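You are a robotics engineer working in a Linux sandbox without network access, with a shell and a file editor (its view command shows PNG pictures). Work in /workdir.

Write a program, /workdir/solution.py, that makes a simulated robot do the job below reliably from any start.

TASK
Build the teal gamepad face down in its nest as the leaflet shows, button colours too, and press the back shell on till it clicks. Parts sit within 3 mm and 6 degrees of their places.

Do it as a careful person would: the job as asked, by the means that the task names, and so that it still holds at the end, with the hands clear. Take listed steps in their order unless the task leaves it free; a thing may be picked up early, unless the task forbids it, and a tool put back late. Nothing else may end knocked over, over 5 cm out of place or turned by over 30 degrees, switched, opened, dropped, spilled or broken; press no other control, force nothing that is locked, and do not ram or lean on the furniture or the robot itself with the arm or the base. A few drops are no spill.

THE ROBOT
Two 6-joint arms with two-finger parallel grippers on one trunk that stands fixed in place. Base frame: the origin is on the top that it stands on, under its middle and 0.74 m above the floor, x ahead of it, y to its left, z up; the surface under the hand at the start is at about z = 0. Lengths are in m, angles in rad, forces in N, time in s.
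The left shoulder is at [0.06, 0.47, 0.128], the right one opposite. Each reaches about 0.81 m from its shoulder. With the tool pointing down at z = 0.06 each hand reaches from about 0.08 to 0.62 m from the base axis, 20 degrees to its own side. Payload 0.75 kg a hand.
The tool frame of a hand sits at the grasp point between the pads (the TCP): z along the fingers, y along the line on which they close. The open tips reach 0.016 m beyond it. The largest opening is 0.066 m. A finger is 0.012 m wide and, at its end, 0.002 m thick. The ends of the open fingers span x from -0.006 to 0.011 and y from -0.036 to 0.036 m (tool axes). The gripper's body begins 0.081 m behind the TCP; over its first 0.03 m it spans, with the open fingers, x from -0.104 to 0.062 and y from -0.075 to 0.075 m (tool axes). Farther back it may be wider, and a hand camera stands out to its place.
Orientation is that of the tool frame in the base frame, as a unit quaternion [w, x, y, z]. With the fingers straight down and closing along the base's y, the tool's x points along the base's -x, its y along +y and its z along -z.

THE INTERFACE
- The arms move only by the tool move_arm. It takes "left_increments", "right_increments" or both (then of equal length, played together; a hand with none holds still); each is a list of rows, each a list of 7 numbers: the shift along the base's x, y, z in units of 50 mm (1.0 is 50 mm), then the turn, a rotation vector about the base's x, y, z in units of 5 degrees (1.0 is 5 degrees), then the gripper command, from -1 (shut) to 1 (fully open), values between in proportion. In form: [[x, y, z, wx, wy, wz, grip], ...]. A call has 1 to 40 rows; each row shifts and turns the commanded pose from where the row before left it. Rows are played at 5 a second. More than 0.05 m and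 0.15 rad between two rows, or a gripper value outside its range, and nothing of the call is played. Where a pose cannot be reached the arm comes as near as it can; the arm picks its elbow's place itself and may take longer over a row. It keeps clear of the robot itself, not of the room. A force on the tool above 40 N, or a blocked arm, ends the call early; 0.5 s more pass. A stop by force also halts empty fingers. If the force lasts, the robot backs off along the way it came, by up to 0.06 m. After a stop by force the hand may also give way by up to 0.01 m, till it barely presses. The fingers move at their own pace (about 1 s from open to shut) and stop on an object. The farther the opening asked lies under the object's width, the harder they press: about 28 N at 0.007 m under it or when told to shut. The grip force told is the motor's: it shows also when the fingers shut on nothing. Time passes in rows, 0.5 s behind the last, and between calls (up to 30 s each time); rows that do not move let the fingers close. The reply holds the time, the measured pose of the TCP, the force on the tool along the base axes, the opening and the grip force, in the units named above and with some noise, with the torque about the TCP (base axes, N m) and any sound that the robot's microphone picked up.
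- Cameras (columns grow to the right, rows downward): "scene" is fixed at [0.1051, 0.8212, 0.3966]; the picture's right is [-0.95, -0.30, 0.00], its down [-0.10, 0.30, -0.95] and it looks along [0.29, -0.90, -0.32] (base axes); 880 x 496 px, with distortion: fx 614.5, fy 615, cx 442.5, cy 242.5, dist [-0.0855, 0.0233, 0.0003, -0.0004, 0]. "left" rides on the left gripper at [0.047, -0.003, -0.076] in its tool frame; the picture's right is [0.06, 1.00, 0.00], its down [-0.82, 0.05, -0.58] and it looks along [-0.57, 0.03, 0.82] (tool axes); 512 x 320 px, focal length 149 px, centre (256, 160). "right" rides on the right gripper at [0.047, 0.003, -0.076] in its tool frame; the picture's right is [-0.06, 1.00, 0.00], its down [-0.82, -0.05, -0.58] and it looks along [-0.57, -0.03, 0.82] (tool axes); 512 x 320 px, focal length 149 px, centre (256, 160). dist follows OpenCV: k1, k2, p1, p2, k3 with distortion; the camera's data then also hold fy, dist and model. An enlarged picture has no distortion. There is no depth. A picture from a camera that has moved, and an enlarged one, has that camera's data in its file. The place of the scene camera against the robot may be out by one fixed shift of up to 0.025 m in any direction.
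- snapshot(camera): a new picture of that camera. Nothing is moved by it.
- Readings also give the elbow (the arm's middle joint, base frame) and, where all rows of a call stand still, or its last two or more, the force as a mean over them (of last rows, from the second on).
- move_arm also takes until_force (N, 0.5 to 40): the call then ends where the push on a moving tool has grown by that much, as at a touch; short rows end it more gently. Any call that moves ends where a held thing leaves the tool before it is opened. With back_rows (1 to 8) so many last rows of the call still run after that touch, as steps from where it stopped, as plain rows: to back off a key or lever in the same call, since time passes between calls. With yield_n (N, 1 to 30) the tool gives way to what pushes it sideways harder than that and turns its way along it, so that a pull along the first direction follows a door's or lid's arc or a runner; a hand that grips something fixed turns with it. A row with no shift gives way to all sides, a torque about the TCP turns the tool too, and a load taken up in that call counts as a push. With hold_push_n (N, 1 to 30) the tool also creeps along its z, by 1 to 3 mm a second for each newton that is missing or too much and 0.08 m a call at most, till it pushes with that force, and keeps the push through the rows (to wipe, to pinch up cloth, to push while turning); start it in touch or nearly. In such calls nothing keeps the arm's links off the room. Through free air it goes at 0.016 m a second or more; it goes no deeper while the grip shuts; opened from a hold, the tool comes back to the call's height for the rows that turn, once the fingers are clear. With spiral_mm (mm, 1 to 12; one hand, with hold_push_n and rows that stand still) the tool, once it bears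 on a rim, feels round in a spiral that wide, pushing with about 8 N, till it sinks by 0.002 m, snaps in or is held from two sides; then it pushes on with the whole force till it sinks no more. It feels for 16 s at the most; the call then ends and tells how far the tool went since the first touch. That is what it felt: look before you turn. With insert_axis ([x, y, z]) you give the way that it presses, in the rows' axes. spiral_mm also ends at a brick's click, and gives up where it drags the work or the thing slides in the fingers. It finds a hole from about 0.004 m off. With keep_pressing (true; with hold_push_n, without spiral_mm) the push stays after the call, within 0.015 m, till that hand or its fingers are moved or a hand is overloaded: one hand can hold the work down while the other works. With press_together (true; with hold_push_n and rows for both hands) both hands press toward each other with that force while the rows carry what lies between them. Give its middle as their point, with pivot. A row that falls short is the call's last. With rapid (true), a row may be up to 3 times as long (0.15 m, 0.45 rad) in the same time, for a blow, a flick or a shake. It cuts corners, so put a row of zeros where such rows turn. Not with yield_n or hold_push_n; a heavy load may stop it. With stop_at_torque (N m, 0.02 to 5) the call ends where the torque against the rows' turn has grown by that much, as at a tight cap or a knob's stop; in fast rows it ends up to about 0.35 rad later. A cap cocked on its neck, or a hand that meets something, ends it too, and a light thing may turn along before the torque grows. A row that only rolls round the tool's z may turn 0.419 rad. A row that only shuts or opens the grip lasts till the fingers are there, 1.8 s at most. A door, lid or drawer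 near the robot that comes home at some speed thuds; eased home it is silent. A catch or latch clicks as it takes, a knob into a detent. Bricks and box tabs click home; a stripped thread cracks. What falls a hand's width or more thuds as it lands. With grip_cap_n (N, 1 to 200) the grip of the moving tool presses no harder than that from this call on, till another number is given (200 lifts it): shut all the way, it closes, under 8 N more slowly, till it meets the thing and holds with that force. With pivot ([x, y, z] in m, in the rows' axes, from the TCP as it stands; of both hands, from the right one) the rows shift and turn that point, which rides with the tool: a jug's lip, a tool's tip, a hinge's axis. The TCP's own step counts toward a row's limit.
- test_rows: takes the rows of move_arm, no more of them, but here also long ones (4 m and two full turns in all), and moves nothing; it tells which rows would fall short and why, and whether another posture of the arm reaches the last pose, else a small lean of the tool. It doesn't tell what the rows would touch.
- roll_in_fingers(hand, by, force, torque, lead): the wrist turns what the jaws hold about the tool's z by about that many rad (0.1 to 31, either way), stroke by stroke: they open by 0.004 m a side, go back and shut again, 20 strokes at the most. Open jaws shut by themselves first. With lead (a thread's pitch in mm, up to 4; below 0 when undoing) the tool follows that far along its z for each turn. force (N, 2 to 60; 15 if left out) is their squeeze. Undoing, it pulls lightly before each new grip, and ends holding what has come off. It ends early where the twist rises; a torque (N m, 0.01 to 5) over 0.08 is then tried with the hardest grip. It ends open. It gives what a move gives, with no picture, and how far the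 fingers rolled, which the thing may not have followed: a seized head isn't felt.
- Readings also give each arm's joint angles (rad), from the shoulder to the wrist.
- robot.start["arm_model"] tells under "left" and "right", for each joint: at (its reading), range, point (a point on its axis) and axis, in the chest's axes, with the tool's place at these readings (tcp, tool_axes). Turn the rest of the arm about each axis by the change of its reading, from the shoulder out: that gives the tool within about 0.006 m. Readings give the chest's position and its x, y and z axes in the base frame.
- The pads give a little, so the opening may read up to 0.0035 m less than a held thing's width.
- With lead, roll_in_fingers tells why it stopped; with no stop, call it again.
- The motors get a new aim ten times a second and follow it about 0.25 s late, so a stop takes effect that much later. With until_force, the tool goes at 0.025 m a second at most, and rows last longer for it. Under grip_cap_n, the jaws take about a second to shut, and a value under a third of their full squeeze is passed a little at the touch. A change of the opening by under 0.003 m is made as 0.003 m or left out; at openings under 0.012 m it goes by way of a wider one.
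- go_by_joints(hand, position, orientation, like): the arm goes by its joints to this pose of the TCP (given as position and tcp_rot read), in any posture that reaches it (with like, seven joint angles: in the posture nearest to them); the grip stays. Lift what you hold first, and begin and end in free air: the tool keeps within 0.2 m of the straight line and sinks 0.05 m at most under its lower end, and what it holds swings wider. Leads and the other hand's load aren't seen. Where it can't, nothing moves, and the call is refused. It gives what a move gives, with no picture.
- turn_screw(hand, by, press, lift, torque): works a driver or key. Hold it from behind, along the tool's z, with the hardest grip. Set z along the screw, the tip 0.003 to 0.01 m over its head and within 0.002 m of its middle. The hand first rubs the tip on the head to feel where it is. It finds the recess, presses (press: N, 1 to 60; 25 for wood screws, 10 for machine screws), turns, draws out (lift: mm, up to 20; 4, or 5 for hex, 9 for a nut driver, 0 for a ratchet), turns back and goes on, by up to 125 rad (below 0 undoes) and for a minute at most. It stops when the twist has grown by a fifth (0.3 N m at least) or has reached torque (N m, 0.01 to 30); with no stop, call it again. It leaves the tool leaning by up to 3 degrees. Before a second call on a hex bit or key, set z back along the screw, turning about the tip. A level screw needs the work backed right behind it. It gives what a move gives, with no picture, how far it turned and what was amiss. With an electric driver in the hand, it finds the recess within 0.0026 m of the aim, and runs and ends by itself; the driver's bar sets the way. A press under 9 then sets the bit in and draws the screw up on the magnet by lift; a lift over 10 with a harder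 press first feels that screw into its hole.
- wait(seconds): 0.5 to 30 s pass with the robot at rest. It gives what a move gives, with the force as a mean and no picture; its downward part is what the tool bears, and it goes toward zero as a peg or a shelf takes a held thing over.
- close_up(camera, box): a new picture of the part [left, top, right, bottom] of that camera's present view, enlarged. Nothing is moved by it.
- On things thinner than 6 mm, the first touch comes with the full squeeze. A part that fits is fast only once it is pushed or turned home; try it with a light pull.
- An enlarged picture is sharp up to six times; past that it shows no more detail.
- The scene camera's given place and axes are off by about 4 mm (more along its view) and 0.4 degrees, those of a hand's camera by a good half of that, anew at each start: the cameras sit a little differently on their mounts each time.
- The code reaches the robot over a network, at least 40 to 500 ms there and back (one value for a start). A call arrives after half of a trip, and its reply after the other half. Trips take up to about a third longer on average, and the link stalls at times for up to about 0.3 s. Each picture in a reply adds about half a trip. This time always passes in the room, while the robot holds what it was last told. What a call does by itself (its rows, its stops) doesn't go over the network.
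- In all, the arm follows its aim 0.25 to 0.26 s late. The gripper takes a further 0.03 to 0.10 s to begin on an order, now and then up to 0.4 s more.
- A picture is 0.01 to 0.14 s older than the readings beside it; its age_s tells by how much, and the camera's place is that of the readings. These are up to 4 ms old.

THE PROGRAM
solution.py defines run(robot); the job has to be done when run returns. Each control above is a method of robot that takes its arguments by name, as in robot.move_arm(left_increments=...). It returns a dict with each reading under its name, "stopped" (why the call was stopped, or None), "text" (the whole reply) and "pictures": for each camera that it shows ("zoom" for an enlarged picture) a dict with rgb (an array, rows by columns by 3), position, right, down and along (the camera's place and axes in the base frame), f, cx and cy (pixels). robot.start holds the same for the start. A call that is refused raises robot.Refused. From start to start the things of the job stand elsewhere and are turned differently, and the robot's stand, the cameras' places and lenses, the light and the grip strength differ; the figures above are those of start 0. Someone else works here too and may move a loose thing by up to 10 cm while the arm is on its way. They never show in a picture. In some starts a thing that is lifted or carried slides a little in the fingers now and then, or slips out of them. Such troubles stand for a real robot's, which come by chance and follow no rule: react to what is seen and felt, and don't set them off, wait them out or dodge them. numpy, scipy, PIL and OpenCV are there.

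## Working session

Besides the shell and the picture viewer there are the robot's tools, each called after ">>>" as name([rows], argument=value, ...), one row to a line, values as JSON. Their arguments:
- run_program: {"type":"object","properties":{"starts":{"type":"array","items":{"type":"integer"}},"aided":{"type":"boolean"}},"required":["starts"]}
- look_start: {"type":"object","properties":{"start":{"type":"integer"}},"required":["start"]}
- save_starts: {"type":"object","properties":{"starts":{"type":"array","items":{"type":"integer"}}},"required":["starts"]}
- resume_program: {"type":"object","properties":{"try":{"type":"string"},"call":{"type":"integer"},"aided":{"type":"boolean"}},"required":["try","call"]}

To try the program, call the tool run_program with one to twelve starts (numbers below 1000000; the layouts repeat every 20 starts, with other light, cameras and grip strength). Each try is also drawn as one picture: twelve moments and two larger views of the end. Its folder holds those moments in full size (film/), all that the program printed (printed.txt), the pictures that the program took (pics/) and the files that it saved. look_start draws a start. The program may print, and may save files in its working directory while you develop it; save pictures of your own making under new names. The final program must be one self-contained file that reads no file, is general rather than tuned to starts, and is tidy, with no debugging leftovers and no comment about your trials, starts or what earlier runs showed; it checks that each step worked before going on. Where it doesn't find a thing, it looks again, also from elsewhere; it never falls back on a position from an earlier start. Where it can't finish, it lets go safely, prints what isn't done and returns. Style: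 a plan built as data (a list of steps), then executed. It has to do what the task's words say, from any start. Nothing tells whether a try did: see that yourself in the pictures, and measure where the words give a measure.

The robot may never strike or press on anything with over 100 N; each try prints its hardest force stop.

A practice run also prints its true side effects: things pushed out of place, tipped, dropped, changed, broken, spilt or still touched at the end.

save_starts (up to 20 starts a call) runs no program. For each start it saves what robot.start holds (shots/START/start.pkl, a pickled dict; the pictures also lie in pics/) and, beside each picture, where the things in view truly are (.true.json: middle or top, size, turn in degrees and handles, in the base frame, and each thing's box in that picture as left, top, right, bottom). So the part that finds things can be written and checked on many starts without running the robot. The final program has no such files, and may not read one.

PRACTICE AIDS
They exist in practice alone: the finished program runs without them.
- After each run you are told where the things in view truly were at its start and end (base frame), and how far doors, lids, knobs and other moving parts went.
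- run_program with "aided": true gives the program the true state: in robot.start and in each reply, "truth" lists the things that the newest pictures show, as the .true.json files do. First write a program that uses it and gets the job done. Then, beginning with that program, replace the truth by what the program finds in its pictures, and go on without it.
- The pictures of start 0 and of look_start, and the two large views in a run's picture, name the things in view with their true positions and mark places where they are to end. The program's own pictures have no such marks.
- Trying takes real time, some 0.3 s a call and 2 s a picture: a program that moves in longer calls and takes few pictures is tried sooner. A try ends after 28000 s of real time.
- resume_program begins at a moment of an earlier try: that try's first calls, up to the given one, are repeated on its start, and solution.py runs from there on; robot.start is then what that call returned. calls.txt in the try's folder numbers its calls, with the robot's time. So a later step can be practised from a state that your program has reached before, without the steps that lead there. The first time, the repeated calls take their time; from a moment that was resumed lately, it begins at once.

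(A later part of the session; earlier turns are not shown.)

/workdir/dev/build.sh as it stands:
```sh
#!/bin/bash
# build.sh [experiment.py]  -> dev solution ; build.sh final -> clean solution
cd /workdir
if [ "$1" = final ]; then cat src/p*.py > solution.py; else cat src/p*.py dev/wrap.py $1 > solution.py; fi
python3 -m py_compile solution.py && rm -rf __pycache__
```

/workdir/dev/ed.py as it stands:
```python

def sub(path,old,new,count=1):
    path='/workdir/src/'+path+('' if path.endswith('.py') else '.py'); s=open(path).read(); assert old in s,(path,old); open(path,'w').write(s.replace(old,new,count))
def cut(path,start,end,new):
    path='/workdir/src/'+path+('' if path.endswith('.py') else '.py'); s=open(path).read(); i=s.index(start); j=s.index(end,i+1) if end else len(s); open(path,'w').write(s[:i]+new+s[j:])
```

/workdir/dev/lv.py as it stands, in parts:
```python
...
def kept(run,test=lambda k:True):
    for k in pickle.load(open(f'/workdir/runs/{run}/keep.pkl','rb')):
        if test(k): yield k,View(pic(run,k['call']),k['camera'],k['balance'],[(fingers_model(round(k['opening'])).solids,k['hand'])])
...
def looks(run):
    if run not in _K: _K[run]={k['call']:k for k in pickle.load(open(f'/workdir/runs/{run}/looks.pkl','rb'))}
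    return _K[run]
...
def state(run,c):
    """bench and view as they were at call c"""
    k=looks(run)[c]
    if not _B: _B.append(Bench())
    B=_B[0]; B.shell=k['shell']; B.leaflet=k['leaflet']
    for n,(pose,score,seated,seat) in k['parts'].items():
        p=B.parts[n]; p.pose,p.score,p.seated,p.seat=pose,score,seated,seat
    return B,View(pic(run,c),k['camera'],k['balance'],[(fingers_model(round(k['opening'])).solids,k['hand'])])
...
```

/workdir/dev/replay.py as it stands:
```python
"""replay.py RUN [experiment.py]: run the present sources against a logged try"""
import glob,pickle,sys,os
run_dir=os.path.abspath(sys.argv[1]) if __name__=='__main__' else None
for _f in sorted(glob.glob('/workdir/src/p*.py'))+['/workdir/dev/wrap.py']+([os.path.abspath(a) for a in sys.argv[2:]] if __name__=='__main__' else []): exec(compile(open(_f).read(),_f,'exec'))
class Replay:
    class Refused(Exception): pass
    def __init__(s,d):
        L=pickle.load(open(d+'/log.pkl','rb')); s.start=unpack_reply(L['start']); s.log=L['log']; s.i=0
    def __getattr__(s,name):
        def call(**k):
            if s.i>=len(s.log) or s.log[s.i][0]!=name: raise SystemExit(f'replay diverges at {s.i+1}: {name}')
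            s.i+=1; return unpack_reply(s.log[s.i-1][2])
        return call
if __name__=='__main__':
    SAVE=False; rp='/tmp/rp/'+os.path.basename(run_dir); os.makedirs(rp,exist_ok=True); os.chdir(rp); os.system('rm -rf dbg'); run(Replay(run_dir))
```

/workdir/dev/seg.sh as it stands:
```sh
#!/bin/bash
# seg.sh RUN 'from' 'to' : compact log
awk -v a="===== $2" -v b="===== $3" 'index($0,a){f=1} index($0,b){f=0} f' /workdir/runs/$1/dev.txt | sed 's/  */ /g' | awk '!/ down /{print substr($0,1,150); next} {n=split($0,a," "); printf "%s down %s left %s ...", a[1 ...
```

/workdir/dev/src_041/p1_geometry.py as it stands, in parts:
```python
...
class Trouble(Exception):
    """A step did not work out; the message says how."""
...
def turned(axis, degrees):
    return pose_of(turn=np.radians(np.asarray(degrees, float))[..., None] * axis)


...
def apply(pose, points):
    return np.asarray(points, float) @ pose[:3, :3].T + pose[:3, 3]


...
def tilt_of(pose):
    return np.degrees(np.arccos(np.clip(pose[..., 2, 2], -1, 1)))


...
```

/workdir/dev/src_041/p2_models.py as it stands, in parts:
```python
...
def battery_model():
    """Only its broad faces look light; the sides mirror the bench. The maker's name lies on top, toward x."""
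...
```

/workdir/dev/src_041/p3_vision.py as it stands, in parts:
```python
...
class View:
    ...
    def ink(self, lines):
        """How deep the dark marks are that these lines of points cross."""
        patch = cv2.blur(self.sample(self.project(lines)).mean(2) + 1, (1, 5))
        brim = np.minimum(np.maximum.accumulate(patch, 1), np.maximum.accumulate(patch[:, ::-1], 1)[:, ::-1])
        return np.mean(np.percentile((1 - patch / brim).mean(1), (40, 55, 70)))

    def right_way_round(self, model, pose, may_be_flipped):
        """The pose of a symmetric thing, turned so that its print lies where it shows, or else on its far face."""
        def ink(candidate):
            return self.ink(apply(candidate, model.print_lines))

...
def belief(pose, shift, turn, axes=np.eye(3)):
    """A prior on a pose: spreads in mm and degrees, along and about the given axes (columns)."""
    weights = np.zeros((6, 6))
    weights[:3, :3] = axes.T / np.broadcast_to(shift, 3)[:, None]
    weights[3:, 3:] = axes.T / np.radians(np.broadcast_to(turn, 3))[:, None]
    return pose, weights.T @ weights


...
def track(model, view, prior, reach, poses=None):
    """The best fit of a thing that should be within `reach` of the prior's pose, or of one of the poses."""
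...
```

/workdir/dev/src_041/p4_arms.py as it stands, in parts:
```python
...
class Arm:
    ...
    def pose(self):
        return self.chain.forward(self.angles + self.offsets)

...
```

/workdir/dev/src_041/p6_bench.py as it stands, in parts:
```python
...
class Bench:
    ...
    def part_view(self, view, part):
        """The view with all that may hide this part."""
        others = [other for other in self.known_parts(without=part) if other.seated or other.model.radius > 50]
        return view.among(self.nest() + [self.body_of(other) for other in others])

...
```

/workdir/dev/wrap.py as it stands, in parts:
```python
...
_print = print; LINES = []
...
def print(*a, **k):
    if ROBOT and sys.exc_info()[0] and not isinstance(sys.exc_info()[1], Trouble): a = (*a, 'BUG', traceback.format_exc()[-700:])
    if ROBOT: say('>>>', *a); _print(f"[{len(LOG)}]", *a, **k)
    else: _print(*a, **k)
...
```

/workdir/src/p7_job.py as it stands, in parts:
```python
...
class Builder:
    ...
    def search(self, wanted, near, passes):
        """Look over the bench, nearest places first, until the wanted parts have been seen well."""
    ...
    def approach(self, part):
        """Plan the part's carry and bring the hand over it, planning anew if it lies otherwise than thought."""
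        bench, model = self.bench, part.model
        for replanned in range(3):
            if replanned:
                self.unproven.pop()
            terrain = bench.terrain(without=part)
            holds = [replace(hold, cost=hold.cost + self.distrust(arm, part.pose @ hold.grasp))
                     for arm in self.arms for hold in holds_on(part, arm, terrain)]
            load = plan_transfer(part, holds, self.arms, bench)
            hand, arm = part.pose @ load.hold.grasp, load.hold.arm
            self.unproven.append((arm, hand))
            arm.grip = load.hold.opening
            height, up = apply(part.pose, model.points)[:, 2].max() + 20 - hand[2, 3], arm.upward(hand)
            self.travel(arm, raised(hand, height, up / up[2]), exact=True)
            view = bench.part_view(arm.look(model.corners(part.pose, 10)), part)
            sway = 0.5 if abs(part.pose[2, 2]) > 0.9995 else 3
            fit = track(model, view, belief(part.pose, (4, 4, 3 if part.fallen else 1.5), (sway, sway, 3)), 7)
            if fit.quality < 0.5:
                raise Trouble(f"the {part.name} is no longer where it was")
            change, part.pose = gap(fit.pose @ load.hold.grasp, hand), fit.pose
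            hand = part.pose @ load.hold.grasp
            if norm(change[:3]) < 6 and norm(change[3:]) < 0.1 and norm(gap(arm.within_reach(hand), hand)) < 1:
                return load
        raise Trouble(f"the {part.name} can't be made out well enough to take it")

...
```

View /workdir/v/a.png

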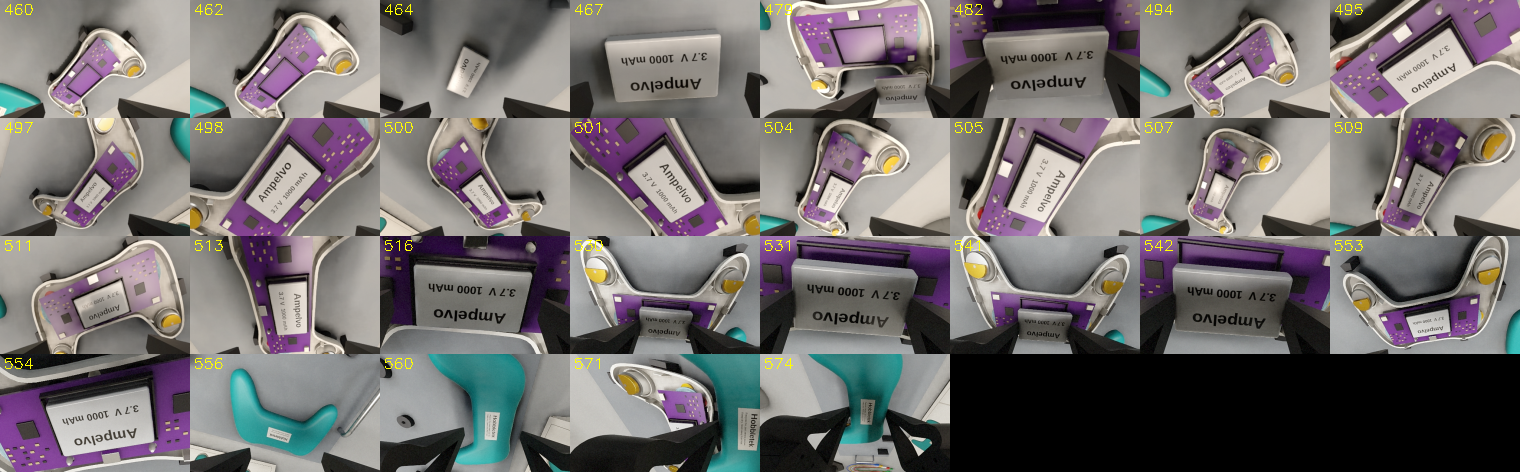

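```bash
cd /workdir/dev; cat > t34.py <<'E'
from lv import *
from replay import _print
import re
runs=[r for r in sorted(os.listdir('/workdir/runs')) if os.path.exists(f'/workdir/runs/{r}/looks.pkl') and int(r[:3])>=15]
model=battery_model()
for run in runs:
    try: ks=[(k,v) for k,v in kept(run,lambda k:k.get('who')=='approach' and abs(k.get('radius',0)-model.radius)<0.1)] if False else None
    except Exception as e: pass
    step=None; calls=[]
    for l in open(f'/workdir/runs/{run}/dev.txt'):
        m=re.search(r'===== (.*)',l)
        if m: step=m.group(1).strip()
        m=re.search(r'\[ *(\d+) +\d+s\] +approach q([\d.]+)',l)
        if m and step=='battery' and float(m.group(2))>0.5: calls.append(int(m.group(1)))
    for c in calls:
        try: B,v=state(run,c)
        except Exception as e: _print(run,c,'x'); continue
        part=B.parts['battery']
        if part.pose is None: continue
        v=B.part_view(v,part); sway=0.5 if abs(part.pose[2,2])>0.9995 else 3
        fit=track(model,v,belief(part.pose,(4,4,3),(sway,sway,3)),7)
        a,b=(v.ink(apply(p,model.print_lines)) for p in fit.pose@turned(Z,[0,180]))
        _print(run,c,f'q{fit.quality:.2f} tilt {tilt_of(fit.pose):.0f} ink {a:.3f} {b:.3f} ratio {a/max(b,1e-4):.1f}','FLIP' if b>a else '')
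E
time python3 t34.py 2>&1 | sort -k11 -n | awk 'NR<16; END{print NR}'
```

```text
021_start14 450 q0.91 tilt 0 ink 0.273 0.161 ratio 1.7 
021_start18 449 q0.85 tilt 0 ink 0.233 0.044 ratio 5.3 
021_start47 449 q0.84 tilt 0 ink 0.236 0.136 ratio 1.7 
021_start49 437 q0.90 tilt 0 ink 0.194 0.118 ratio 1.6 
021_start5 389 q0.89 tilt 0 ink 0.214 0.111 ratio 1.9 
021_start55 555 q0.87 tilt 0 ink 0.231 0.127 ratio 1.8 
023_start11 79 q0.90 tilt 0 ink 0.234 0.125 ratio 1.9 
024_start12 568 q0.89 tilt 0 ink 0.262 0.089 ratio 3.0 
024_start19 427 q0.93 tilt 0 ink 0.256 0.145 ratio 1.8 
024_start44 429 q0.93 tilt 1 ink 0.231 0.130 ratio 1.8 
024_start44 432 q0.86 tilt 1 ink 0.217 0.108 ratio 2.0 
024_start51 436 q0.89 tilt 0 ink 0.227 0.133 ratio 1.7 
024_start57 681 q0.90 tilt 0 ink 0.216 0.067 ratio 3.2 
024_start62 492 q0.89 tilt 0 ink 0.242 0.137 ratio 1.8 
024_start66 397 q0.69 tilt 0 ink 0.273 0.080 ratio 3.4 
61
real	0m7.661s
user	0m5.773s
sys	0m1.242s
```

```bash
cd /workdir/dev; python3 t34.py 2>&1 | sort -k10,10 -g | head -8; cat > e_tmp.py <<'E'
from ed import *
sub('p7_job',"""                raise Trouble(f"the {part.name} is no longer where it was")
""","""                raise Trouble(f"the {part.name} is no longer where it was")
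            if part.ways == 1 and tilt_of(fit.pose) < 45:       # in the hand's shade no glare hides a print
                fit.pose = view.right_way_round(model, fit.pose, may_be_flipped=False)
""")
E
python3 e_tmp.py; ./build.sh
```

```text
034_start313 520 q0.95 tilt 0 ink 0.091 0.249 ratio 0.4 FLIP
040_start1006 416 q0.96 tilt 0 ink 0.136 0.245 ratio 0.6 FLIP
025_start107 178 q0.79 tilt 0 ink 0.185 0.130 ratio 1.4 
040_start1006 462 q0.81 tilt 0 ink 0.273 0.180 ratio 1.5 
021_start49 437 q0.90 tilt 0 ink 0.194 0.118 ratio 1.6 
026_start209 474 q0.91 tilt 0 ink 0.215 0.137 ratio 1.6 
031_start216 29 q0.97 tilt 61 ink 0.000 0.000 ratio 1.6 
034_start307 604 q0.91 tilt 0 ink 0.251 0.153 ratio 1.6 
```

```bash
cd /workdir/dev; ./seg.sh 034_start313 battery 'back shell' | grep -v " down \|see_shell" | cut -c1-130
```

```text
[515 1064s] ===== battery
[517 1088s] located [ 297.3 -161.9 3.3] tilt 0.0 yaw -179.9 s0.95
[517 1088s] plan right final c1.3 w30 o42.0 pick az 90 lean 5 put az -90 lean 5 q3 0.93
[520 1093s] approach q0.79 n144 [ 0.3 -0.1 0.5 -0.1 -0. 0.2] 
[527 1102s] grip 28.8
[528 1104s] DROP battery 2 34
[531 1113s] >>> Trouble: the battery has left the fingers.
[532 1115s] grip 0.0
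[534 1117s] ===== battery
[556 1236s] located [ 297.8 -161.2 7.1] tilt 0.0 yaw 0.0 s0.97
[559 1241s] sits_right q0.80 n185 [-0.2 -0.5 0.2 0. -0.2 -0.9] across 0.4 along -0.5
[562 1259s] sits_right q0.89 n204 [ 0.2 -0.7 0.5 -0.1 -0.4 -0.8] across 0.4 along -0.7
[565 1274s] sits_right q0.98 n241 [-0.1 1.2 -1.4 -0.1 0. -0.3] across 0.3 along 1.8
[565 1274s] plan right final c1.9 w30 o42.0 pick az 90 lean -5 put az 90 lean -5 q3 0.87
[568 1296s] approach q0.87 n169 [ 0.4 -0.2 -0.3 0. -0. 0. ] 
[574 1304s] grip 28.8
[581 1315s] measure_load q0.75 n154 [ 0.2 -0.1 0.4 0.1 -0.5 -0.4] 
[581 1315s] measure_load q0.75 n154 [ 0.1 -0.2 0.5 0.1 -0.6 -0.4] 
[597 1336s] sits_right q0.68 n184 [-0.1 -0.8 -0.4 0.2 -1.1 -0.4] across 0.9 along 0.1
```

>>> run_program(starts=[11347,13509,10266,4120,8844], aided=false)

```text
start 11347: the program ran to its end; ended at 1348 s after 608 calls; force stops 0; side effects: none; picture: runs/042_start11347/film.png
truly, at the start (base frame, m): red pad button middle [0.492, 0.068, 0.007], turned -128.0 degrees; yellow pad button middle [0.382, -0.228, 0.013], turned 131.0 degrees; blue pad button middle [0.5, -0.159, 0.006], turned -49.0 degrees; green pad button middle [0.397, -0.152, 0.013], turned 1.0 degrees; direction cross middle [0.358, 0.28, 0.008], turned -101.0 degrees; contact pad middle [0.305, 0.14, 0.016], turned -90.0 degrees; contact pad middle [0.305, 0.2, 0.016], turned -90.0 degrees; main board middle [0.43, -0.235, 0.022], turned -90.0 degrees; flat battery middle [0.468, -0.079, 0.011], turned -19.0 degrees; upright rumble motor middle [0.357, -0.161, 0.017], turned -104.0 degrees; upright rumble motor middle [0.175, -0.1, 0.011], turned 78.0 degrees; teal back shell middle [0.416, 0.145, 0.015], turned -90.0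 degrees; front shell middle [0.328, -0.05, 0.032], turned -90.0 degrees; grey work board middle [0.35, -0.05, 0.022], turned -90.0 degrees; teal gamepad leaflet middle [0.615, -0.05, 0.133], turned -90.0 degrees; blue jack plug middle [0.438, -0.476, 0.006], turned -90.0 degrees
truly, at the end (base frame, m): red pad button middle [0.366, -0.001, 0.025], turned -79.0 degrees; yellow pad button middle [0.353, 0.012, 0.025], turned -146.0 degrees; green pad button middle [0.353, -0.014, 0.025], turned 17.0 degrees; direction cross middle [0.353, -0.097, 0.026], turned -180.0 degrees; contact pad middle [0.353, -0.097, 0.033], turned -166.0 degrees; contact pad middle [0.353, -0.001, 0.033], turned 153.0 degrees; main board middle [0.347, -0.049, 0.026], turned -90.0 degrees; upright rumble motor middle [0.302, -0.114, 0.038], turned -90.0 degrees; teal back shell middle [0.331, -0.049, 0.044], turned -90.0 degrees; yellow cloth middle [0.299, 0.502, 0.023], its own corners [[0.297, 0.508, 0.001], [0.269, 0.407, 0.001], [0.282, 0.477, 0.06], [0.32, 0.62, 0.001]], 22% lying open; blue jack plug middle [0.438, -0.476, 0.006], turned -90.0 degrees; blue patch lead middle [0.304, -0.578, 0.002]; yellow patch lead middle [0.329, -0.578, 0.002]; white patch lead middle [0.354, -0.578, 0.002]; yellow jack plug middle [0.466, -0.494, 0.006], turned -90.0 degrees; red patch lead middle [0.381, -0.578, 0.002]
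[38] The leaflet shows: {'far': 'red', 'left': 'yellow', 'near': 'blue', 'right': 'green'}
[301] Trouble: the left arm was stopped in row 14 (left hand): the held thing left the tool.
[607] The back shell has clicked home.
[608] sim 1348 real 1888 cpu 390

start 13509: the program ran to its end; ended at 1039 s after 518 calls; force stops 0; side effects: none; picture: runs/042_start13509/film.png
truly, at the start (base frame, m): red pad button middle [0.472, 0.043, 0.013], turned -84.0 degrees; yellow pad button middle [0.424, -0.003, 0.013], turned -162.0 degrees; blue pad button middle [0.419, -0.229, 0.013], turned 128.0 degrees; green pad button middle [0.405, 0.033, 0.013], turned -166.0 degrees; direction cross middle [0.233, -0.025, 0.014], turned 58.0 degrees; contact pad middle [0.305, 0.14, 0.016], turned -90.0 degrees; contact pad middle [0.305, 0.2, 0.016], turned -90.0 degrees; main board middle [0.496, -0.25, 0.013], turned -98.0 degrees; flat battery middle [0.367, -0.237, 0.011], turned -15.0 degrees; upright rumble motor middle [0.345, -0.185, 0.017], turned -90.0 degrees; upright rumble motor middle [0.242, -0.265, 0.017], turned 155.0 degrees; teal back shell middle [0.416, 0.145, 0.015], turned -90.0 degrees; front shell middle [0.328, -0.05, 0.032], turned -90.0 degrees; grey work board middle [0.35, -0.05, 0.022], turned -90.0 degrees; teal gamepad leaflet middle [0.619, 0.05, 0.133], turned -89.0 degrees; yellow cloth middle [0.299, 0.502, 0.023], its own corners [[0.297, 0.508, 0.001], [0.269, 0.407, 0.001], [0.282, 0.477, 0.06], [0.32, 0.62, 0.001]], 22% lying open
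truly, at the end (base frame, m): red pad button middle [0.366, -0.001, 0.025], turned -48.0 degrees; blue pad button middle [0.34, -0.001, 0.025], turned 112.0 degrees; green pad button middle [0.354, -0.013, 0.025], turned -121.0 degrees; direction cross middle [0.353, -0.097, 0.026], turned 0.0 degrees; contact pad middle [0.352, -0.097, 0.033], turned -164.0 degrees; contact pad middle [0.353, 0.0, 0.033], turned -31.0 degrees; main board middle [0.347, -0.049, 0.026], turned -90.0 degrees; flat battery middle [0.342, -0.049, 0.042], turned -90.0 degrees; upright rumble motor middle [0.302, 0.016, 0.038], turned -88.0 degrees; upright rumble motor middle [0.302, -0.114, 0.038], turned -90.0 degrees; teal back shell middle [0.331, -0.049, 0.044], turned -90.0 degrees; yellow cloth middle [0.299, 0.502, 0.023], its own corners [[0.297, 0.508, 0.001], [0.269, 0.407, 0.001], [0.282, 0.477, 0.06], [0.32, 0.62, 0.001]], 22% lying open; blue jack plug middle [0.438, -0.476, 0.006], turned -90.0 degrees; blue patch lead middle [0.304, -0.578, 0.002]; yellow patch lead middle [0.329, -0.578, 0.002]; white patch lead middle [0.354, -0.578, 0.002]
[39] The leaflet shows: {'far': 'red', 'left': 'yellow', 'near': 'blue', 'right': 'green'}
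[517] The back shell has clicked home.
[518] sim 1038 real 1580 cpu 242

start 10266: the program ran to its end; ended at 1041 s after 524 calls; force stops 0; side effects: none; picture: runs/042_start10266/film.png
truly, at the start (base frame, m): red pad button middle [0.369, 0.036, 0.013], turned -77.0 degrees; yellow pad button middle [0.316, -0.091, 0.013], turned -153.0 degrees; blue pad button middle [0.419, 0.018, 0.013], turned 178.0 degrees; green pad button middle [0.36, 0.072, 0.013], turned -54.0 degrees; direction cross middle [0.189, 0.091, 0.014], turned -79.0 degrees; contact pad middle [0.255, 0.19, 0.016], turned -90.0 degrees; contact pad middle [0.255, 0.25, 0.016], turned -90.0 degrees; main board middle [0.38, -0.185, 0.022], turned -90.0 degrees; flat battery middle [0.295, -0.215, 0.011], turned -90.0 degrees; upright rumble motor middle [0.443, -0.179, 0.013], turned 29.0 degrees; upright rumble motor middle [0.141, -0.037, 0.011], turned -147.0 degrees; teal back shell middle [0.366, 0.195, 0.015], turned -90.0 degrees; front shell middle [0.278, 0.0, 0.032], turned -90.0 degrees; grey work board middle [0.3, 0.0, 0.022], turned -90.0 degrees; teal gamepad leaflet middle [0.565, 0.0, 0.133], turned -90.0 degrees; blue jack plug middle [0.388, -0.426, 0.006], turned -90.0 degrees
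truly, at the end (base frame, m): red pad button middle [0.315, 0.051, 0.025], turned -34.0 degrees; yellow pad button middle [0.303, 0.064, 0.025], turned 163.0 degrees; green pad button middle [0.303, 0.038, 0.025], turned 96.0 degrees; contact pad middle [0.303, -0.045, 0.033], turned -29.0 degrees; contact pad middle [0.303, 0.051, 0.033], turned -34.0 degrees; main board middle [0.297, 0.002, 0.026], turned -89.0 degrees; flat battery middle [0.292, 0.002, 0.042], turned -89.0 degrees; upright rumble motor middle [0.252, -0.062, 0.038], turned -92.0 degrees; teal back shell middle [0.28, 0.003, 0.044], turned -90.0 degrees; blue jack plug middle [0.388, -0.426, 0.006], turned -90.0 degrees; yellow cloth middle [0.249, 0.551, 0.023], its own corners [[0.248, 0.558, 0.001], [0.219, 0.457, 0.001], [0.232, 0.527, 0.06], [0.27, 0.669, 0.001]], 22% lying open; blue patch lead middle [0.253, -0.528, 0.002]; yellow patch lead middle [0.278, -0.528, 0.002]; white patch lead middle [0.304, -0.528, 0.002]; yellow jack plug middle [0.416, -0.444, 0.006], turned -90.0 degrees; red patch lead middle [0.331, -0.528, 0.002]
[38] The leaflet shows: {'far': 'red', 'left': 'yellow', 'near': 'blue', 'right': 'green'}
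[445] Trouble: the back shell is no longer where it was.
[523] The back shell has clicked home.
[524] sim 1041 real 1603 cpu 252

start 4120: the program ran to its end; ended at 1349 s after 667 calls; force stops 0; side effects: none; picture: runs/042_start4120/film.png
truly, at the start (base frame, m): red pad button middle [0.391, -0.117, 0.013], turned 118.0 degrees; yellow pad button middle [0.496, 0.031, 0.007], turned 95.0 degrees; blue pad button middle [0.426, 0.038, 0.013], turned 29.0 degrees; green pad button middle [0.447, -0.016, 0.013], turned 86.0 degrees; direction cross middle [0.234, 0.289, 0.014], turned 38.0 degrees; contact pad middle [0.305, 0.24, 0.016], turned -90.0 degrees; contact pad middle [0.305, 0.3, 0.016], turned -90.0 degrees; main board middle [0.474, -0.123, 0.015], turned -69.0 degrees; flat battery middle [0.345, -0.165, 0.011], turned -90.0 degrees; upright rumble motor middle [0.413, -0.017, 0.017], turned -80.0 degrees; upright rumble motor middle [0.241, -0.096, 0.017], turned 29.0 degrees; teal back shell middle [0.416, 0.245, 0.015], turned -90.0 degrees; front shell middle [0.328, 0.05, 0.032], turned -90.0 degrees; grey work board middle [0.35, 0.05, 0.022], turned -90.0 degrees; teal gamepad leaflet middle [0.615, 0.05, 0.133], turned -90.0 degrees; blue jack plug middle [0.438, -0.376, 0.006], turned -90.0 degrees
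truly, at the end (base frame, m): red pad button middle [0.367, 0.096, 0.025], turned -146.0 degrees; blue pad button middle [0.341, 0.096, 0.025], turned 79.0 degrees; direction cross middle [0.354, 0.0, 0.026], turned 0.0 degrees; contact pad middle [0.353, 0.0, 0.033], turned -44.0 degrees; contact pad middle [0.354, 0.096, 0.033], turned -101.0 degrees; main board middle [0.348, 0.049, 0.026], turned -91.0 degrees; flat battery middle [0.343, 0.049, 0.042], turned -91.0 degrees; upright rumble motor middle [0.303, 0.113, 0.038], turned -90.0 degrees; upright rumble motor middle [0.303, -0.017, 0.038], turned -90.0 degrees; teal back shell middle [0.331, 0.048, 0.044], turned -90.0 degrees; blue patch lead middle [0.304, -0.478, 0.002]; yellow patch lead middle [0.329, -0.478, 0.002]; white patch lead middle [0.354, -0.478, 0.002]; red patch lead middle [0.381, -0.478, 0.002]; blue jack plug middle [0.438, -0.376, 0.006], turned -90.0 degrees; green patch lead middle [0.408, -0.478, 0.002]
[39] The leaflet shows: {'far': 'red', 'left': 'yellow', 'near': 'blue', 'right': 'green'}
[329] Trouble: the cross does not go into its place.
[666] The back shell has clicked home.
[667] sim 1348 real 1904 cpu 265

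start 8844: the program ran to its end; ended at 932 s after 513 calls; force stops 0; side effects: none; picture: runs/042_start8844/film.png
truly, at the start (base frame, m): red pad button middle [0.342, 0.139, 0.013], turned 83.0 degrees; yellow pad button middle [0.492, -0.066, 0.007], turned -34.0 degrees; blue pad button middle [0.401, -0.04, 0.013], turned -52.0 degrees; green pad button middle [0.385, 0.078, 0.013], turned -118.0 degrees; direction cross middle [0.231, 0.21, 0.014], turned 124.0 degrees; contact pad middle [0.305, 0.19, 0.016], turned -90.0 degrees; contact pad middle [0.305, 0.25, 0.016], turned -90.0 degrees; main board middle [0.461, -0.19, 0.022], turned 83.0 degrees; flat battery middle [0.381, -0.196, 0.011], turned -108.0 degrees; upright rumble motor middle [0.385, -0.134, 0.017], turned -46.0 degrees; upright rumble motor middle [0.209, -0.179, 0.013], turned -28.0 degrees; teal back shell middle [0.416, 0.195, 0.015], turned -90.0 degrees; front shell middle [0.328, 0.0, 0.032], turned -90.0 degrees; grey work board middle [0.35, 0.0, 0.022], turned -90.0 degrees; teal gamepad leaflet middle [0.621, -0.005, 0.133], turned -91.0 degrees; blue jack plug middle [0.438, -0.426, 0.006], turned -90.0 degrees
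truly, at the end (base frame, m): red pad button middle [0.366, 0.051, 0.025], turned 124.0 degrees; blue pad button middle [0.341, 0.051, 0.025], turned -34.0 degrees; green pad button middle [0.353, 0.038, 0.025], turned -80.0 degrees; direction cross middle [0.353, -0.046, 0.026], turned 90.0 degrees; contact pad middle [0.353, -0.046, 0.033], turned -164.0 degrees; contact pad middle [0.353, 0.051, 0.033], turned -100.0 degrees; main board middle [0.347, 0.002, 0.026], turned -90.0 degrees; flat battery middle [0.342, 0.002, 0.042], turned -90.0 degrees; upright rumble motor middle [0.302, 0.068, 0.038], turned -90.0 degrees; teal back shell middle [0.331, 0.003, 0.044], turned -90.0 degrees; blue patch lead middle [0.304, -0.528, 0.002]; yellow patch lead middle [0.329, -0.528, 0.002]; yellow cloth middle [0.299, 0.552, 0.023], its own corners [[0.297, 0.558, 0.001], [0.269, 0.457, 0.001], [0.281, 0.527, 0.06], [0.32, 0.67, 0.001]], 22% lying open; white patch lead middle [0.354, -0.528, 0.002]; blue jack plug middle [0.438, -0.426, 0.006], turned -90.0 degrees; red patch lead middle [0.381, -0.528, 0.002]
[38] The leaflet shows: {'far': 'red', 'left': 'yellow', 'near': 'blue', 'right': 'green'}
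[512] The back shell has clicked home.
[513] sim 932 real 1552 cpu 263
```

```bash
cd /workdir/dev; awk '/===== cross/{f=1} /===== left pad/{f=0} f' ../runs/042_start4120/dev.txt | sed 's/  */ /g' | cut -c1-230; for r in 042_start11347 042_start13509 042_start10266 042_start8844; do echo $r; awk '/===== cross/{f=1} /===== left pad/{f=0} f' ../runs/$r/dev.txt | sed 's/  */ /g' | grep "insert\|plan\|measure_load" | cut -c1-230; done
```

```text
[210 504s] ===== cross
[212 515s] located [234.1 292.9 6.5] tilt 0.1 yaw -0.2 s0.85
[212 515s] plan left final c2.4 w30 o42.0 pick az -75 lean -15 put az 16 lean -15 q3 1.08
[215 527s] approach q0.88 n123 [ 0.3 0.5 0.1 -0.1 0. 0.1] 
[219 534s] down pick left -0.3 [ 0.4 0.4 -0.3 0.1 -0. 0.1] 11.7/0.7/5 5.4/0.8/5 2.1/0.2/4 -0.3/0.5/4
[221 537s] grip 28.5
[223 539s] measure_load q0.88 n105 [ 0.6 -0. 0.2 0.3 -0. -0.6] 
[223 539s] plan left RELAY [270. 60. 6.] c3.2 w30 o42.0 pick - put az -53 lean -15 q3 1.80
[223 539s] turn [234.3 292.5 33.8] tilt 0.7 yaw 38.2
[226 546s] measure_load q0.89 n103 [ 0. 0. 0. 0. -0.1 -0.1] 
[232 555s] down set_down left 0.1 [-1.2 -0.3 0.1 0.1 -0. -0.2] 16.0/0.8/4 9.3/0.1/3 6.9/0.9/4 5.5/0.3/1 3.0/0.8/2 0.1/1.2/7
[236 561s] located [268.6 59.6 5.1] tilt 0.0 yaw 60.6 s0.85
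[236 561s] plan right final c2.1 w30 o42.0 pick az 76 lean -15 put az 16 lean -15 q3 1.17
[240 574s] approach q0.92 n123 [-0.4 -0.7 1. 0.1 -0. -0. ] 
[244 581s] down pick left -2.0 [ 0.5 -0.3 -2. 0.2 -0.2 0. ] 11.4/1.1/3 3.5/0.3/3 1.7/0.7/2 -2.0/0.6/1
[249 589s] down pick left -2.0 [ 0.2 -1.5 -2. -0.1 0.2 -0.2] 5.3/0.5/3 2.4/0.2/3 2.2/1.2/-0 -2.0/1.5/3
[256 599s] down pick left -5.7 [-0.5 -2.6 -5.7 -0.2 0. 0. ] 3.3/0.1/2 1.4/1.2/2 1.0/0.7/1 0.7/0.2/3 2.6/2.0/-0 -5.7/2.7/-2
[258 602s] grip 28.5
[260 604s] measure_load q0.94 n111 [-0. -0.1 -0.2 0.3 -0.3 -0.7] 
[260 604s] plan right final c2.1 w30 o42.0 pick - put az 16 lean -15 q3 1.17
[260 604s] turn [267.8 60.1 30.4] tilt 0.7 yaw 61.0
[263 611s] see_shell q0.99 n187 [-0.9 0.1 -0.2 0. -0.1 0.1] 
[264 611s] measure_load q0.91 n111 [-0. 0. 0.1 0. -0. 0.1] 
[273 624s] down insert left 3.2 [ 0.5 0.6 2.9 0.4 -0.2 0. ] 17.1/1.3/3 12.7/0.8/3 9.0/1.0/3 9.6/0.4/1 7.5/1.1/3 6.4/0.7/6 4.4/0.6/10 3.2/0.6/12
[275 626s] see_shell q0.99 n158 [ 0.1 0.2 -0.6 0.1 -0. -0. ] 
[276 626s] measure_load q0.87 n111 [ 0. 0. -0.1 0. 0.1 -0.1] 
[284 639s] down insert left 4.8 [ 0.6 0.5 4. -0.1 -0.2 0.1] 18.1/0.7/2 12.5/0.8/4 11.4/0.4/2 9.0/0.5/3 6.5/0.7/4 5.0/0.5/8 4.8/0.8/12
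[286 641s] see_shell q0.99 n196 [ 0.2 -0. -0.5 0.1 0. -0. ] 
[287 641s] measure_load q0.89 n111 [-0. -0. 0. 0. 0. 0.] 
[294 653s] down insert left 6.6 [ 1.3 0.6 6.3 0. -0.2 0.1] 17.9/1.3/3 13.7/0.2/3 10.2/0.8/-0 9.7/0.6/3 7.0/1.0/6 6.6/1.6/11
[297 656s] see_shell q0.99 n198 [-0.1 0.3 -0.5 0.2 0. -0. ] 
[298 656s] measure_load q0.86 n111 [-0. 0. -0. 0. -0. 0.] 
[306 670s] down insert left 5.2 [ 0.9 0.8 5. 0. -0.4 -0.1] 19.6/1.2/4 13.1/0.7/3 11.7/0.7/2 9.8/0.6/3 7.3/0.8/3 6.3/1.3/3 5.2/1.2/11
[308 672s] see_shell q0.99 n192 [-0. 0.1 -0.6 0.2 0.1 0. ] 
[309 672s] measure_load q0.85 n111 [ 0. 0. -0. -0. -0. 0.1] 
[317 685s] down insert left 4.8 [ 0.5 -0.5 4.7 -0.1 -0.3 0.1] 16.7/1.2/2 13.9/1.6/2 11.2/0.8/2 9.1/0.2/3 6.3/0.9/5 5.0/0.7/7 4.8/0.7/10
[319 687s] see_shell q0.99 n203 [ 0.1 0.2 -0.3 0.2 0.1 0. ] 
[320 687s] measure_load q0.91 n111 [-0. 0. 0. -0. -0. 0.1] 
[328 700s] down insert left 3.9 [-0.8 0.9 3.6 0.5 -0.3 0.2] 17.7/0.7/2 13.6/0.6/4 11.2/0.5/3 7.9/0.3/2 5.7/1.0/4 4.9/1.3/9 3.9/1.1/11
[329 702s] >>> Trouble: the cross does not go into its place.
[330 703s] grip 28.5
[333 709s] measure_load q0.92 n111 [ 0. 0. -0. 0. 0. -0.] 
[344 725s] down set_down left 1.0 [ 1.1 -1.1 1. -0. -0.1 0. ] 11.9/1.4/1 9.5/0.2/1 8.2/1.7/3 4.0/2.1/1 4.9/2.3/3 1.7/2.0/-2 1.9/1.7/3 1.7/1.4/3 1.0/1.6/6 1.0/1.7/10
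[348 733s] see_shell q1.00 n309 [ 0.9 -0. 0.2 0.2 0.1 0. ] 
[348 733s] ===== cross
[350 737s] located [242. 74.6 6. ] tilt 0.0 yaw 60.9 s0.82
[350 737s] plan left final c2.2 w30 o42.0 pick az -59 lean -15 put az -119 lean -15 q3 1.16
[354 748s] approach q0.91 n122 [ 0.2 0.9 -0.6 -0. -0. -0.1] 
[359 756s] down pick left -0.3 [ 0.3 -0.3 -0.3 0. -0.1 -0. ] 21.4/0.9/5 10.3/0.7/4 4.7/0.8/3 1.8/0.4/3 -0.3/0.4/1
[361 759s] grip 28.5
[363 762s] measure_load q0.86 n106 [-0.5 -0. -0.1 0.3 0.2 -0.9] 
[363 762s] plan left final c2.2 w30 o42.0 pick - put az -119 lean -15 q3 1.16
[363 762s] turn [240.5 75.3 29.9] tilt 0.5 yaw 60.9
[366 769s] see_shell q0.90 n163 [-0.1 0.4 -0.6 0.2 0.2 -0. ] 
[367 769s] measure_load q0.91 n106 [-0. -0. 0.1 -0. -0. 0. ] 
[375 782s] down insert left -0.1 [ 0.9 -0.1 -0.1 0.1 0.1 0.2] 15.4/1.6/1 13.1/2.0/0 10.8/0.4/-1 9.1/0.4/1 7.5/0.5/4 4.6/0.6/3 1.3/1.2/4 -0.1/0.9/4
[379 788s] see_shell q0.90 n203 [ 0.1 0.2 -0.2 0.1 0.2 0.1] 
[380 788s] sits_right q0.97 n91 [-0. -0.9 -1.1 0.3 0.6 -0.4] across 0.5 along 1.4
042_start11347
[227 528s] plan left RELAY [240. -45. 6.] c3.4 w30 o42.0 pick az -78 lean -15 put az -90 lean -15 q3 1.36
[239 548s] measure_load q0.89 n105 [-0.4 -0. 0.3 0.2 -0.1 -0.6] 
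[239 548s] plan left RELAY [240. 90. 6.] c3.4 w30 o42.0 pick - put az -67 lean -15 q3 1.97
[242 555s] measure_load q0.92 n103 [-0.1 -0. 0.2 0.1 -0.1 -0.3] 
[255 573s] plan right final c2.2 w30 o42.0 pick az 90 lean -15 put az -0 lean -15 q3 1.63
[271 602s] measure_load q0.92 n103 [ 0.2 -0.1 0.1 0.1 0.1 -0.2] 
[271 602s] plan right final c2.2 w30 o42.0 pick - put az 0 lean -15 q3 1.63
[275 610s] measure_load q0.93 n103 [ 0.1 -0. -0. 0. 0.1 -0. ] 
[282 620s] down insert left 0.0 [ 0.2 -0.1 0. -0.1 -0.1 -0.2] 16.4/0.5/1 12.9/0.8/3 9.9/0.4/3 7.5/0.1/4 4.3/0.4/4 1.8/0.3/3 0.0/0.3/2
042_start13509
[191 455s] plan right final c2.2 w30 o42.0 pick az 91 lean -15 put az 0 lean -15 q3 1.63
[207 480s] measure_load q0.89 n105 [ 0.2 -0.1 -0. 0.1 0.1 -0.2] 
[207 480s] plan right final c2.9 w30 o42.0 pick - put az 32 lean -15 q3 1.71
[211 486s] measure_load q0.90 n105 [-0.1 -0. 0.2 0.1 0. -0.1] 
[219 497s] down insert left 5.4 [ 1.4 1.6 5. 0.5 -0.5 -0.1] 16.3/0.3/3 12.2/0.9/4 9.1/1.4/1 9.0/0.8/3 7.5/1.5/3 6.1/1.5/8 5.4/1.8/11
[223 501s] measure_load q0.89 n105 [ 0.1 0. -0. -0. 0.7 0. ] 
[235 518s] down insert left 1.1 [-0.1 -0.4 0.8 -0. -0.1 0.1] 22.8/2.0/4 15.1/0.4/4 12.6/0.5/4 10.2/0.6/3 9.4/1.5/2 7.7/1.7/2 6.7/2.2/8 5.4/0.7/5 1.6/0.7/6 1.3/0.7/9 1.1/0.4/11
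042_start10266
[190 444s] plan left final c2.3 w30 o42.0 pick az -91 lean -15 put az 1 lean -15 q3 0.96
[202 467s] measure_load q0.94 n103 [-0.7 0.1 0.3 -0.2 0.2 0.5] 
[202 467s] plan left RELAY [390. -15. 6.] c3.1 w30 o42.0 pick - put az -56 lean -15 q3 1.11
[205 473s] measure_load q0.89 n104 [-0.1 0. 0.2 -0. -0.2 0. ] 
[217 489s] plan right final c2.2 w30 o42.0 pick az 46 lean -15 put az 1 lean -15 q3 1.53
[229 511s] measure_load q0.92 n105 [-0.8 0. -0.2 -0.3 -0. 0.7] 
[229 511s] plan right final c2.2 w30 o42.0 pick - put az 1 lean -15 q3 1.53
[233 518s] measure_load q0.86 n106 [ 0.1 0. -0. -0.1 0. 0.2] 
[240 527s] down insert left 0.6 [ 0.4 0. 0.6 0.1 -0.1 0.3] 17.9/0.3/4 13.1/0.4/4 10.5/0.1/3 9.3/0.6/-1 5.9/0.4/4 3.0/0.2/4 0.6/0.4/4
042_start8844
[243 495s] plan left final c2.9 w30 o42.0 pick az -90 lean -15 put az 0 lean -15 q3 0.83
[254 509s] measure_load q0.86 n102 [ 0.3 0.1 0.1 -0. -0. 0.1] 
[254 509s] plan left final c3.0 w30 o42.0 pick - put az -123 lean -15 q3 0.82
[258 515s] measure_load q0.89 n104 [-0. 0. 0.1 -0. 0.1 0. ] 
[266 525s] down insert left -0.1 [ 0.1 -0.5 -0.1 -0.2 -0.1 -0. ] 14.6/0.7/1 12.5/1.0/0 10.6/0.9/1 8.2/0.7/-0 6.4/1.2/3 3.4/0.5/4 0.8/0.6/4 -0.1/0.5/4
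```

```bash
cd /workdir/dev; cat > t35.py <<'E'
import re,glob,numpy as np,collections
picks=[]
for f in sorted(glob.glob('/workdir/runs/0[2-4]*/dev.txt')):
    run=f.split('/')[-2]
    if int(run[:3])<21: continue
    step=None; cur=None
    for l in open(f):
        l=re.sub(' +',' ',l)
        m=re.search(r'===== (.*)',l)
        if m: step=m.group(1).strip()
        if ' plan ' in l and 'pick -' not in l.replace('pick az -',''): plan=l.split('] ',1)[1].strip()
        if ' approach ' in l: cur=dict(run=run,step=step,plan=plan,h=[],ins=[],tr=[],call=l.split()[0]); picks.append(cur)
        m=re.search(r'down pick left (-?[\d.]+) \[.*?\] (.*)',l)
        if m and cur: cur['h'].append(float(m.group(1))); cur['tr'].append(m.group(2))
        m=re.search(r'down insert left (-?[\d.]+)',l)
        if m and cur: cur['ins'].append(float(m.group(1)))
picks=[p for p in picks if p['h']]
print(len(picks),collections.Counter(len(p['h']) for p in picks))
for p in picks:
    if len(p['h'])>1: print(p['run'],p['call'],p['step'],p['h'],p['ins'],re.sub(r'\[.*?\]|c[\d.]+ w.*? pick','',p['plan'])[5:50])
print('many inserts')
for p in picks:
    if len(p['ins'])>2: print(p['run'],p['call'],p['step'],p['h'],p['ins'])
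print(collections.Counter((p['step'].split()[-1],len(p['ins'])) for p in picks if p['ins']))
E
python3 t35.py
```

```text
830 Counter({1: 773, 2: 45, 3: 12})
025_start101 [88 cross [-1.6, -0.1] [] right final  az 92 lean -15 put az -1 lean -1
025_start103 [65 cross [-4.0, 0.5] [] right final  az 91 lean -20 put az 0 lean -20
025_start103 [106 cross [-1.6, 0.2] [] right final  az 91 lean -15 put az 0 lean -15
025_start104 [267 back shell [-1.8, -0.5] [] left final  az -90 lean 0 put az -90 lean -0 
025_start107 [178 battery [-3.0, -0.8] [] right final  az 161 lean 5 put az 90 lean 5 q
026_start204 [474 back shell [-3.1, -0.0] [] left final  az -90 lean -0 put az -90 lean -0
026_start209 [70 red button [-3.2, -3.3, -1.1] [0.5] left final  az -44 lean -10 put az 0 lean -10
026_start210 [131 blue button [-2.7, -0.6] [-0.9] left final  az -45 lean -5 put az -0 lean -5 
026_start210 [476 battery [-2.0, -0.1] [0.7] right final  az -0 lean 0 put az -0 lean -0 q
026_start215 [158 green button [-2.0, 0.2] [4.0, 0.3] right final  az 46 lean -10 put az 105 lean -
026_start215 [227 cross [-1.7, 0.4] [0.0] right final  az 159 lean -15 put az 30 lean -
026_start215 [319 right pad [-4.0, -1.3] [4.3, 0.5] right final  az 75 lean -10 put az -0 lean -1
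026_start216 [267 cross [-1.9, -1.5] [1.7] right final  az 76 lean -15 put az 16 lean -1
026_start216 [370 right pad [-3.5, -3.9, 0.1] [0.8] right final  az 60 lean -15 put az 1 lean -15
034_start301 [64 red button [-2.9, -0.0] [4.4, 4.7, -0.6] left final  az -135 lean -5 put az -1 lean -5
034_start301 [314 right pad [-2.1, -3.3, -2.6] [] right final  az 60 lean -25 put az -1 lean -2
034_start301 [334 right pad [-2.6, -0.5] [0.5] right final  az 60 lean -25 put az -1 lean -2
034_start301 [369 left motor [-1.6, -0.5] [] right RELAY   az -4 lean -25 put az 86 lean -
034_start305 [244 cross [-1.9, 0.7] [0.4] right final  az 76 lean -15 put az 1 lean -15
034_start307 [122 blue button [-2.7, 0.1] [] right RELAY   az 178 lean 10 put az 88 lean 1
034_start307 [331 right pad [-3.8, 0.2] [] right final  az 75 lean -25 put az 0 lean -25
034_start307 [351 right pad [-1.6, -0.5] [] right final  az 60 lean -25 put az 0 lean -25
034_start308 [137 blue button [-2.8, 0.7] [-0.3] left final  az -31 lean -10 put az -1 lean -1
034_start308 [289 left motor [-2.1, -0.3] [1.1] left final  az -69 lean -20 put az 104 lean -
034_start311 [67 red button [-1.7, -0.9] [0.1] right final  az 153 lean 0 put az 0 lean -0 q
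034_start311 [128 blue button [-2.1, 0.6] [-0.8] right final  az 15 lean -5 put az 15 lean -5 
034_start313 [66 red button [-3.7, -0.8] [-0.4] left final  az -57 lean -20 put az 0 lean -20
034_start313 [411 right motor [-3.4, 0.4] [0.2] right final  az 60 lean -0 put az 60 lean -0 
034_start314 [331 right pad [-3.7, -0.7] [1.0] right final  az 60 lean -25 put az -0 lean -2
034_start314 [429 main board [-1.7, -0.7] [] right final  az -91 lean 0 put az 90 lean -0 
040_start1006 [72 red button [-2.0, -2.3, -3.7] [0.3] left final  az -46 lean -0 put az 1 lean -0 q
040_start1006 [462 battery [-1.9, 0.3] [0.2] left final  az -179 lean -0 put az 1 lean -0 
040_start1033 [217 green button [-2.2, -1.6, -0.6] [-0.8] left final  az -58 lean -15 put az -90 lean -
040_start1033 [551 back shell [-2.1, 0.2] [0.5] left final  az -90 lean 0 put az -90 lean -0 
040_start1049 [70 red button [-1.9, -3.2, -2.2] [0.4] left final  az -45 lean -10 put az 0 lean -10
040_start1049 [112 yellow button [-1.9, 0.6] [-0.8] left final  az -44 lean -10 put az -105 lean 
040_start1049 [406 battery [-2.1, -0.5] [-0.0] right final  az 76 lean 0 put az 0 lean -0 q3
040_start1061 [68 red button [-1.9, 0.5] [0.5] left final  az -135 lean -10 put az -1 lean -
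040_start1061 [100 yellow button [-2.2, -0.6] [-0.3] right final  az 49 lean -10 put az 89 lean -1
040_start1061 [257 right pad [-2.3, -2.4, -0.6] [1.1] right final  az 60 lean -25 put az -1 lean -2
040_start1083 [248 right pad [-3.3, 0.5] [1.2] right final  az 75 lean -25 put az 0 lean -25
040_start1092 [65 red button [-2.6, -0.1] [0.1] right final  az 163 lean -10 put az 15 lean -
040_start1092 [340 right pad [-3.8, -0.0] [0.6] right final  az 75 lean -25 put az 0 lean -25
040_start1092 [520 back shell [-2.1, 0.5] [0.2] left final  az -90 lean -15 put az -90 lean -
040_start1096 [94 yellow button [-2.3, -5.2, 0.0] [-0.6] right final  az 48 lean -10 put az -104 lean 
040_start1096 [226 cross [-1.6, -2.5, -0.1] [] right final  az 89 lean -15 put az 1 lean -15
040_start1096 [259 cross [-2.9, 0.3] [-0.1] right final  az 46 lean -15 put az 16 lean -1
040_start303 [199 cross [-3.7, -4.5, -1.3] [-0.2] right final  az 91 lean -20 put az 0 lean -20
042_start10266 [100 yellow button [-2.4, -2.6, -1.4] [0.5] left final  az -60 lean -15 put az -104 lean 
042_start11347 [198 green button [-1.7, 0.4] [0.0] right final  az 89 lean -5 put az 105 lean -5
042_start11347 [259 cross [-3.3, 0.3] [0.0] right final  az 90 lean -15 put az -0 lean -1
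042_start13509 [103 yellow button [-3.0, 0.1] [-0.8] left final  az -47 lean -10 put az -105 lean 
042_start13509 [194 cross [-2.1, -1.4] [5.4, 1.1] right final  az 91 lean -15 put az 0 lean -15
042_start13509 [277 right pad [-2.8, -0.7] [0.7] right final  az 75 lean -25 put az 0 lean -25
042_start4120 [125 yellow button [-1.6, -0.8] [-0.0] left final  az -46 lean -20 put az -104 lean 
042_start4120 [240 cross [-2.0, -2.0, -5.7] [3.2, 4.8, 6.6, 5.2, 4.8, 3.9] right final  az 76 lean -15 put az 16 lean -1
042_start8844 [173 blue button [-1.9, -0.7] [0.2] right final  az 14 lean -15 put az 30 lean -1
many inserts
021_start17 [209 cross [-0.7] [5.4, 5.7, 6.9, 5.6, 6.4, 1.3]
021_start18 [165 green button [-1.3] [4.4, 4.1, -0.8]
021_start18 [483 back shell [-2.0] [3.3, 5.6, 0.7]
021_start49 [211 cross [0.2] [6.8, 6.1, 3.8, 0.4]
021_start49 [504 back shell [0.3] [7.4, 6.0, 5.5, 0.3]
021_start55 [188 cross [-0.8] [6.4, 5.5, 6.3, 5.6, 6.9, 6.6]
021_start55 [283 cross [-0.8] [6.5, 6.0, 5.8, 0.6]
024_start12 [321 right pad [-5.1] [3.9, 3.7, 3.9, 3.1, 3.7, 3.8]
024_start44 [137 blue button [-0.7] [4.6, 5.2, 4.6, -0.3]
024_start62 [160 blue button [-0.4] [4.6, 4.2, 0.3]
024_start62 [437 main board [0.7] [5.8, 5.6, -0.1]
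024_start70 [509 back shell [0.7] [3.6, 6.0, 0.5]
024_start75 [494 back shell [0.7] [2.4, 2.5, 3.3, 2.1]
026_start210 [316 left motor [-0.5] [5.3, 3.4, 5.3, 0.6]
026_start216 [93 yellow button [-1.0] [5.6, 5.1, 0.1]
034_start301 [64 red button [-2.9, -0.0] [4.4, 4.7, -0.6]
034_start305 [154 green button [-0.1] [4.7, 5.7, 4.4, -0.8]
034_start307 [152 blue button [-1.3] [5.1, 5.9, 1.1]
040_start1078 [93 yellow button [-0.3] [5.8, 3.9, 5.4, -0.5]
040_start303 [439 back shell [-0.1] [4.9, 5.1, -0.0]
042_start4120 [240 cross [-2.0, -2.0, -5.7] [3.2, 4.8, 6.6, 5.2, 4.8, 3.9]
042_start8844 [97 yellow button [-0.6] [4.1, 4.4, 4.0, 3.4, 0.7]
Counter({('button', 1): 173, ('pad', 1): 97, ('motor', 1): 83, ('battery', 1): 43, ('board', 1): 42, ('cross', 1): 38, ('shell', 1): 31, ('button', 2): 22, ('motor', 2): 9, ('cross', 2): 9, ('shell', 2): 6, ('button', 3): 5, ('battery', 2): 4, ('pad', 2): 4, ('cross', 6): 3, ('board', 2): 3, ('shell', 3): 3, ('button', 4): 3, ('cross', 4): 2, ('shell', 4): 2, ('pad', 6): 1, ('board', 3): 1, ('motor', 4): 1, ('button', 5): 1})
```

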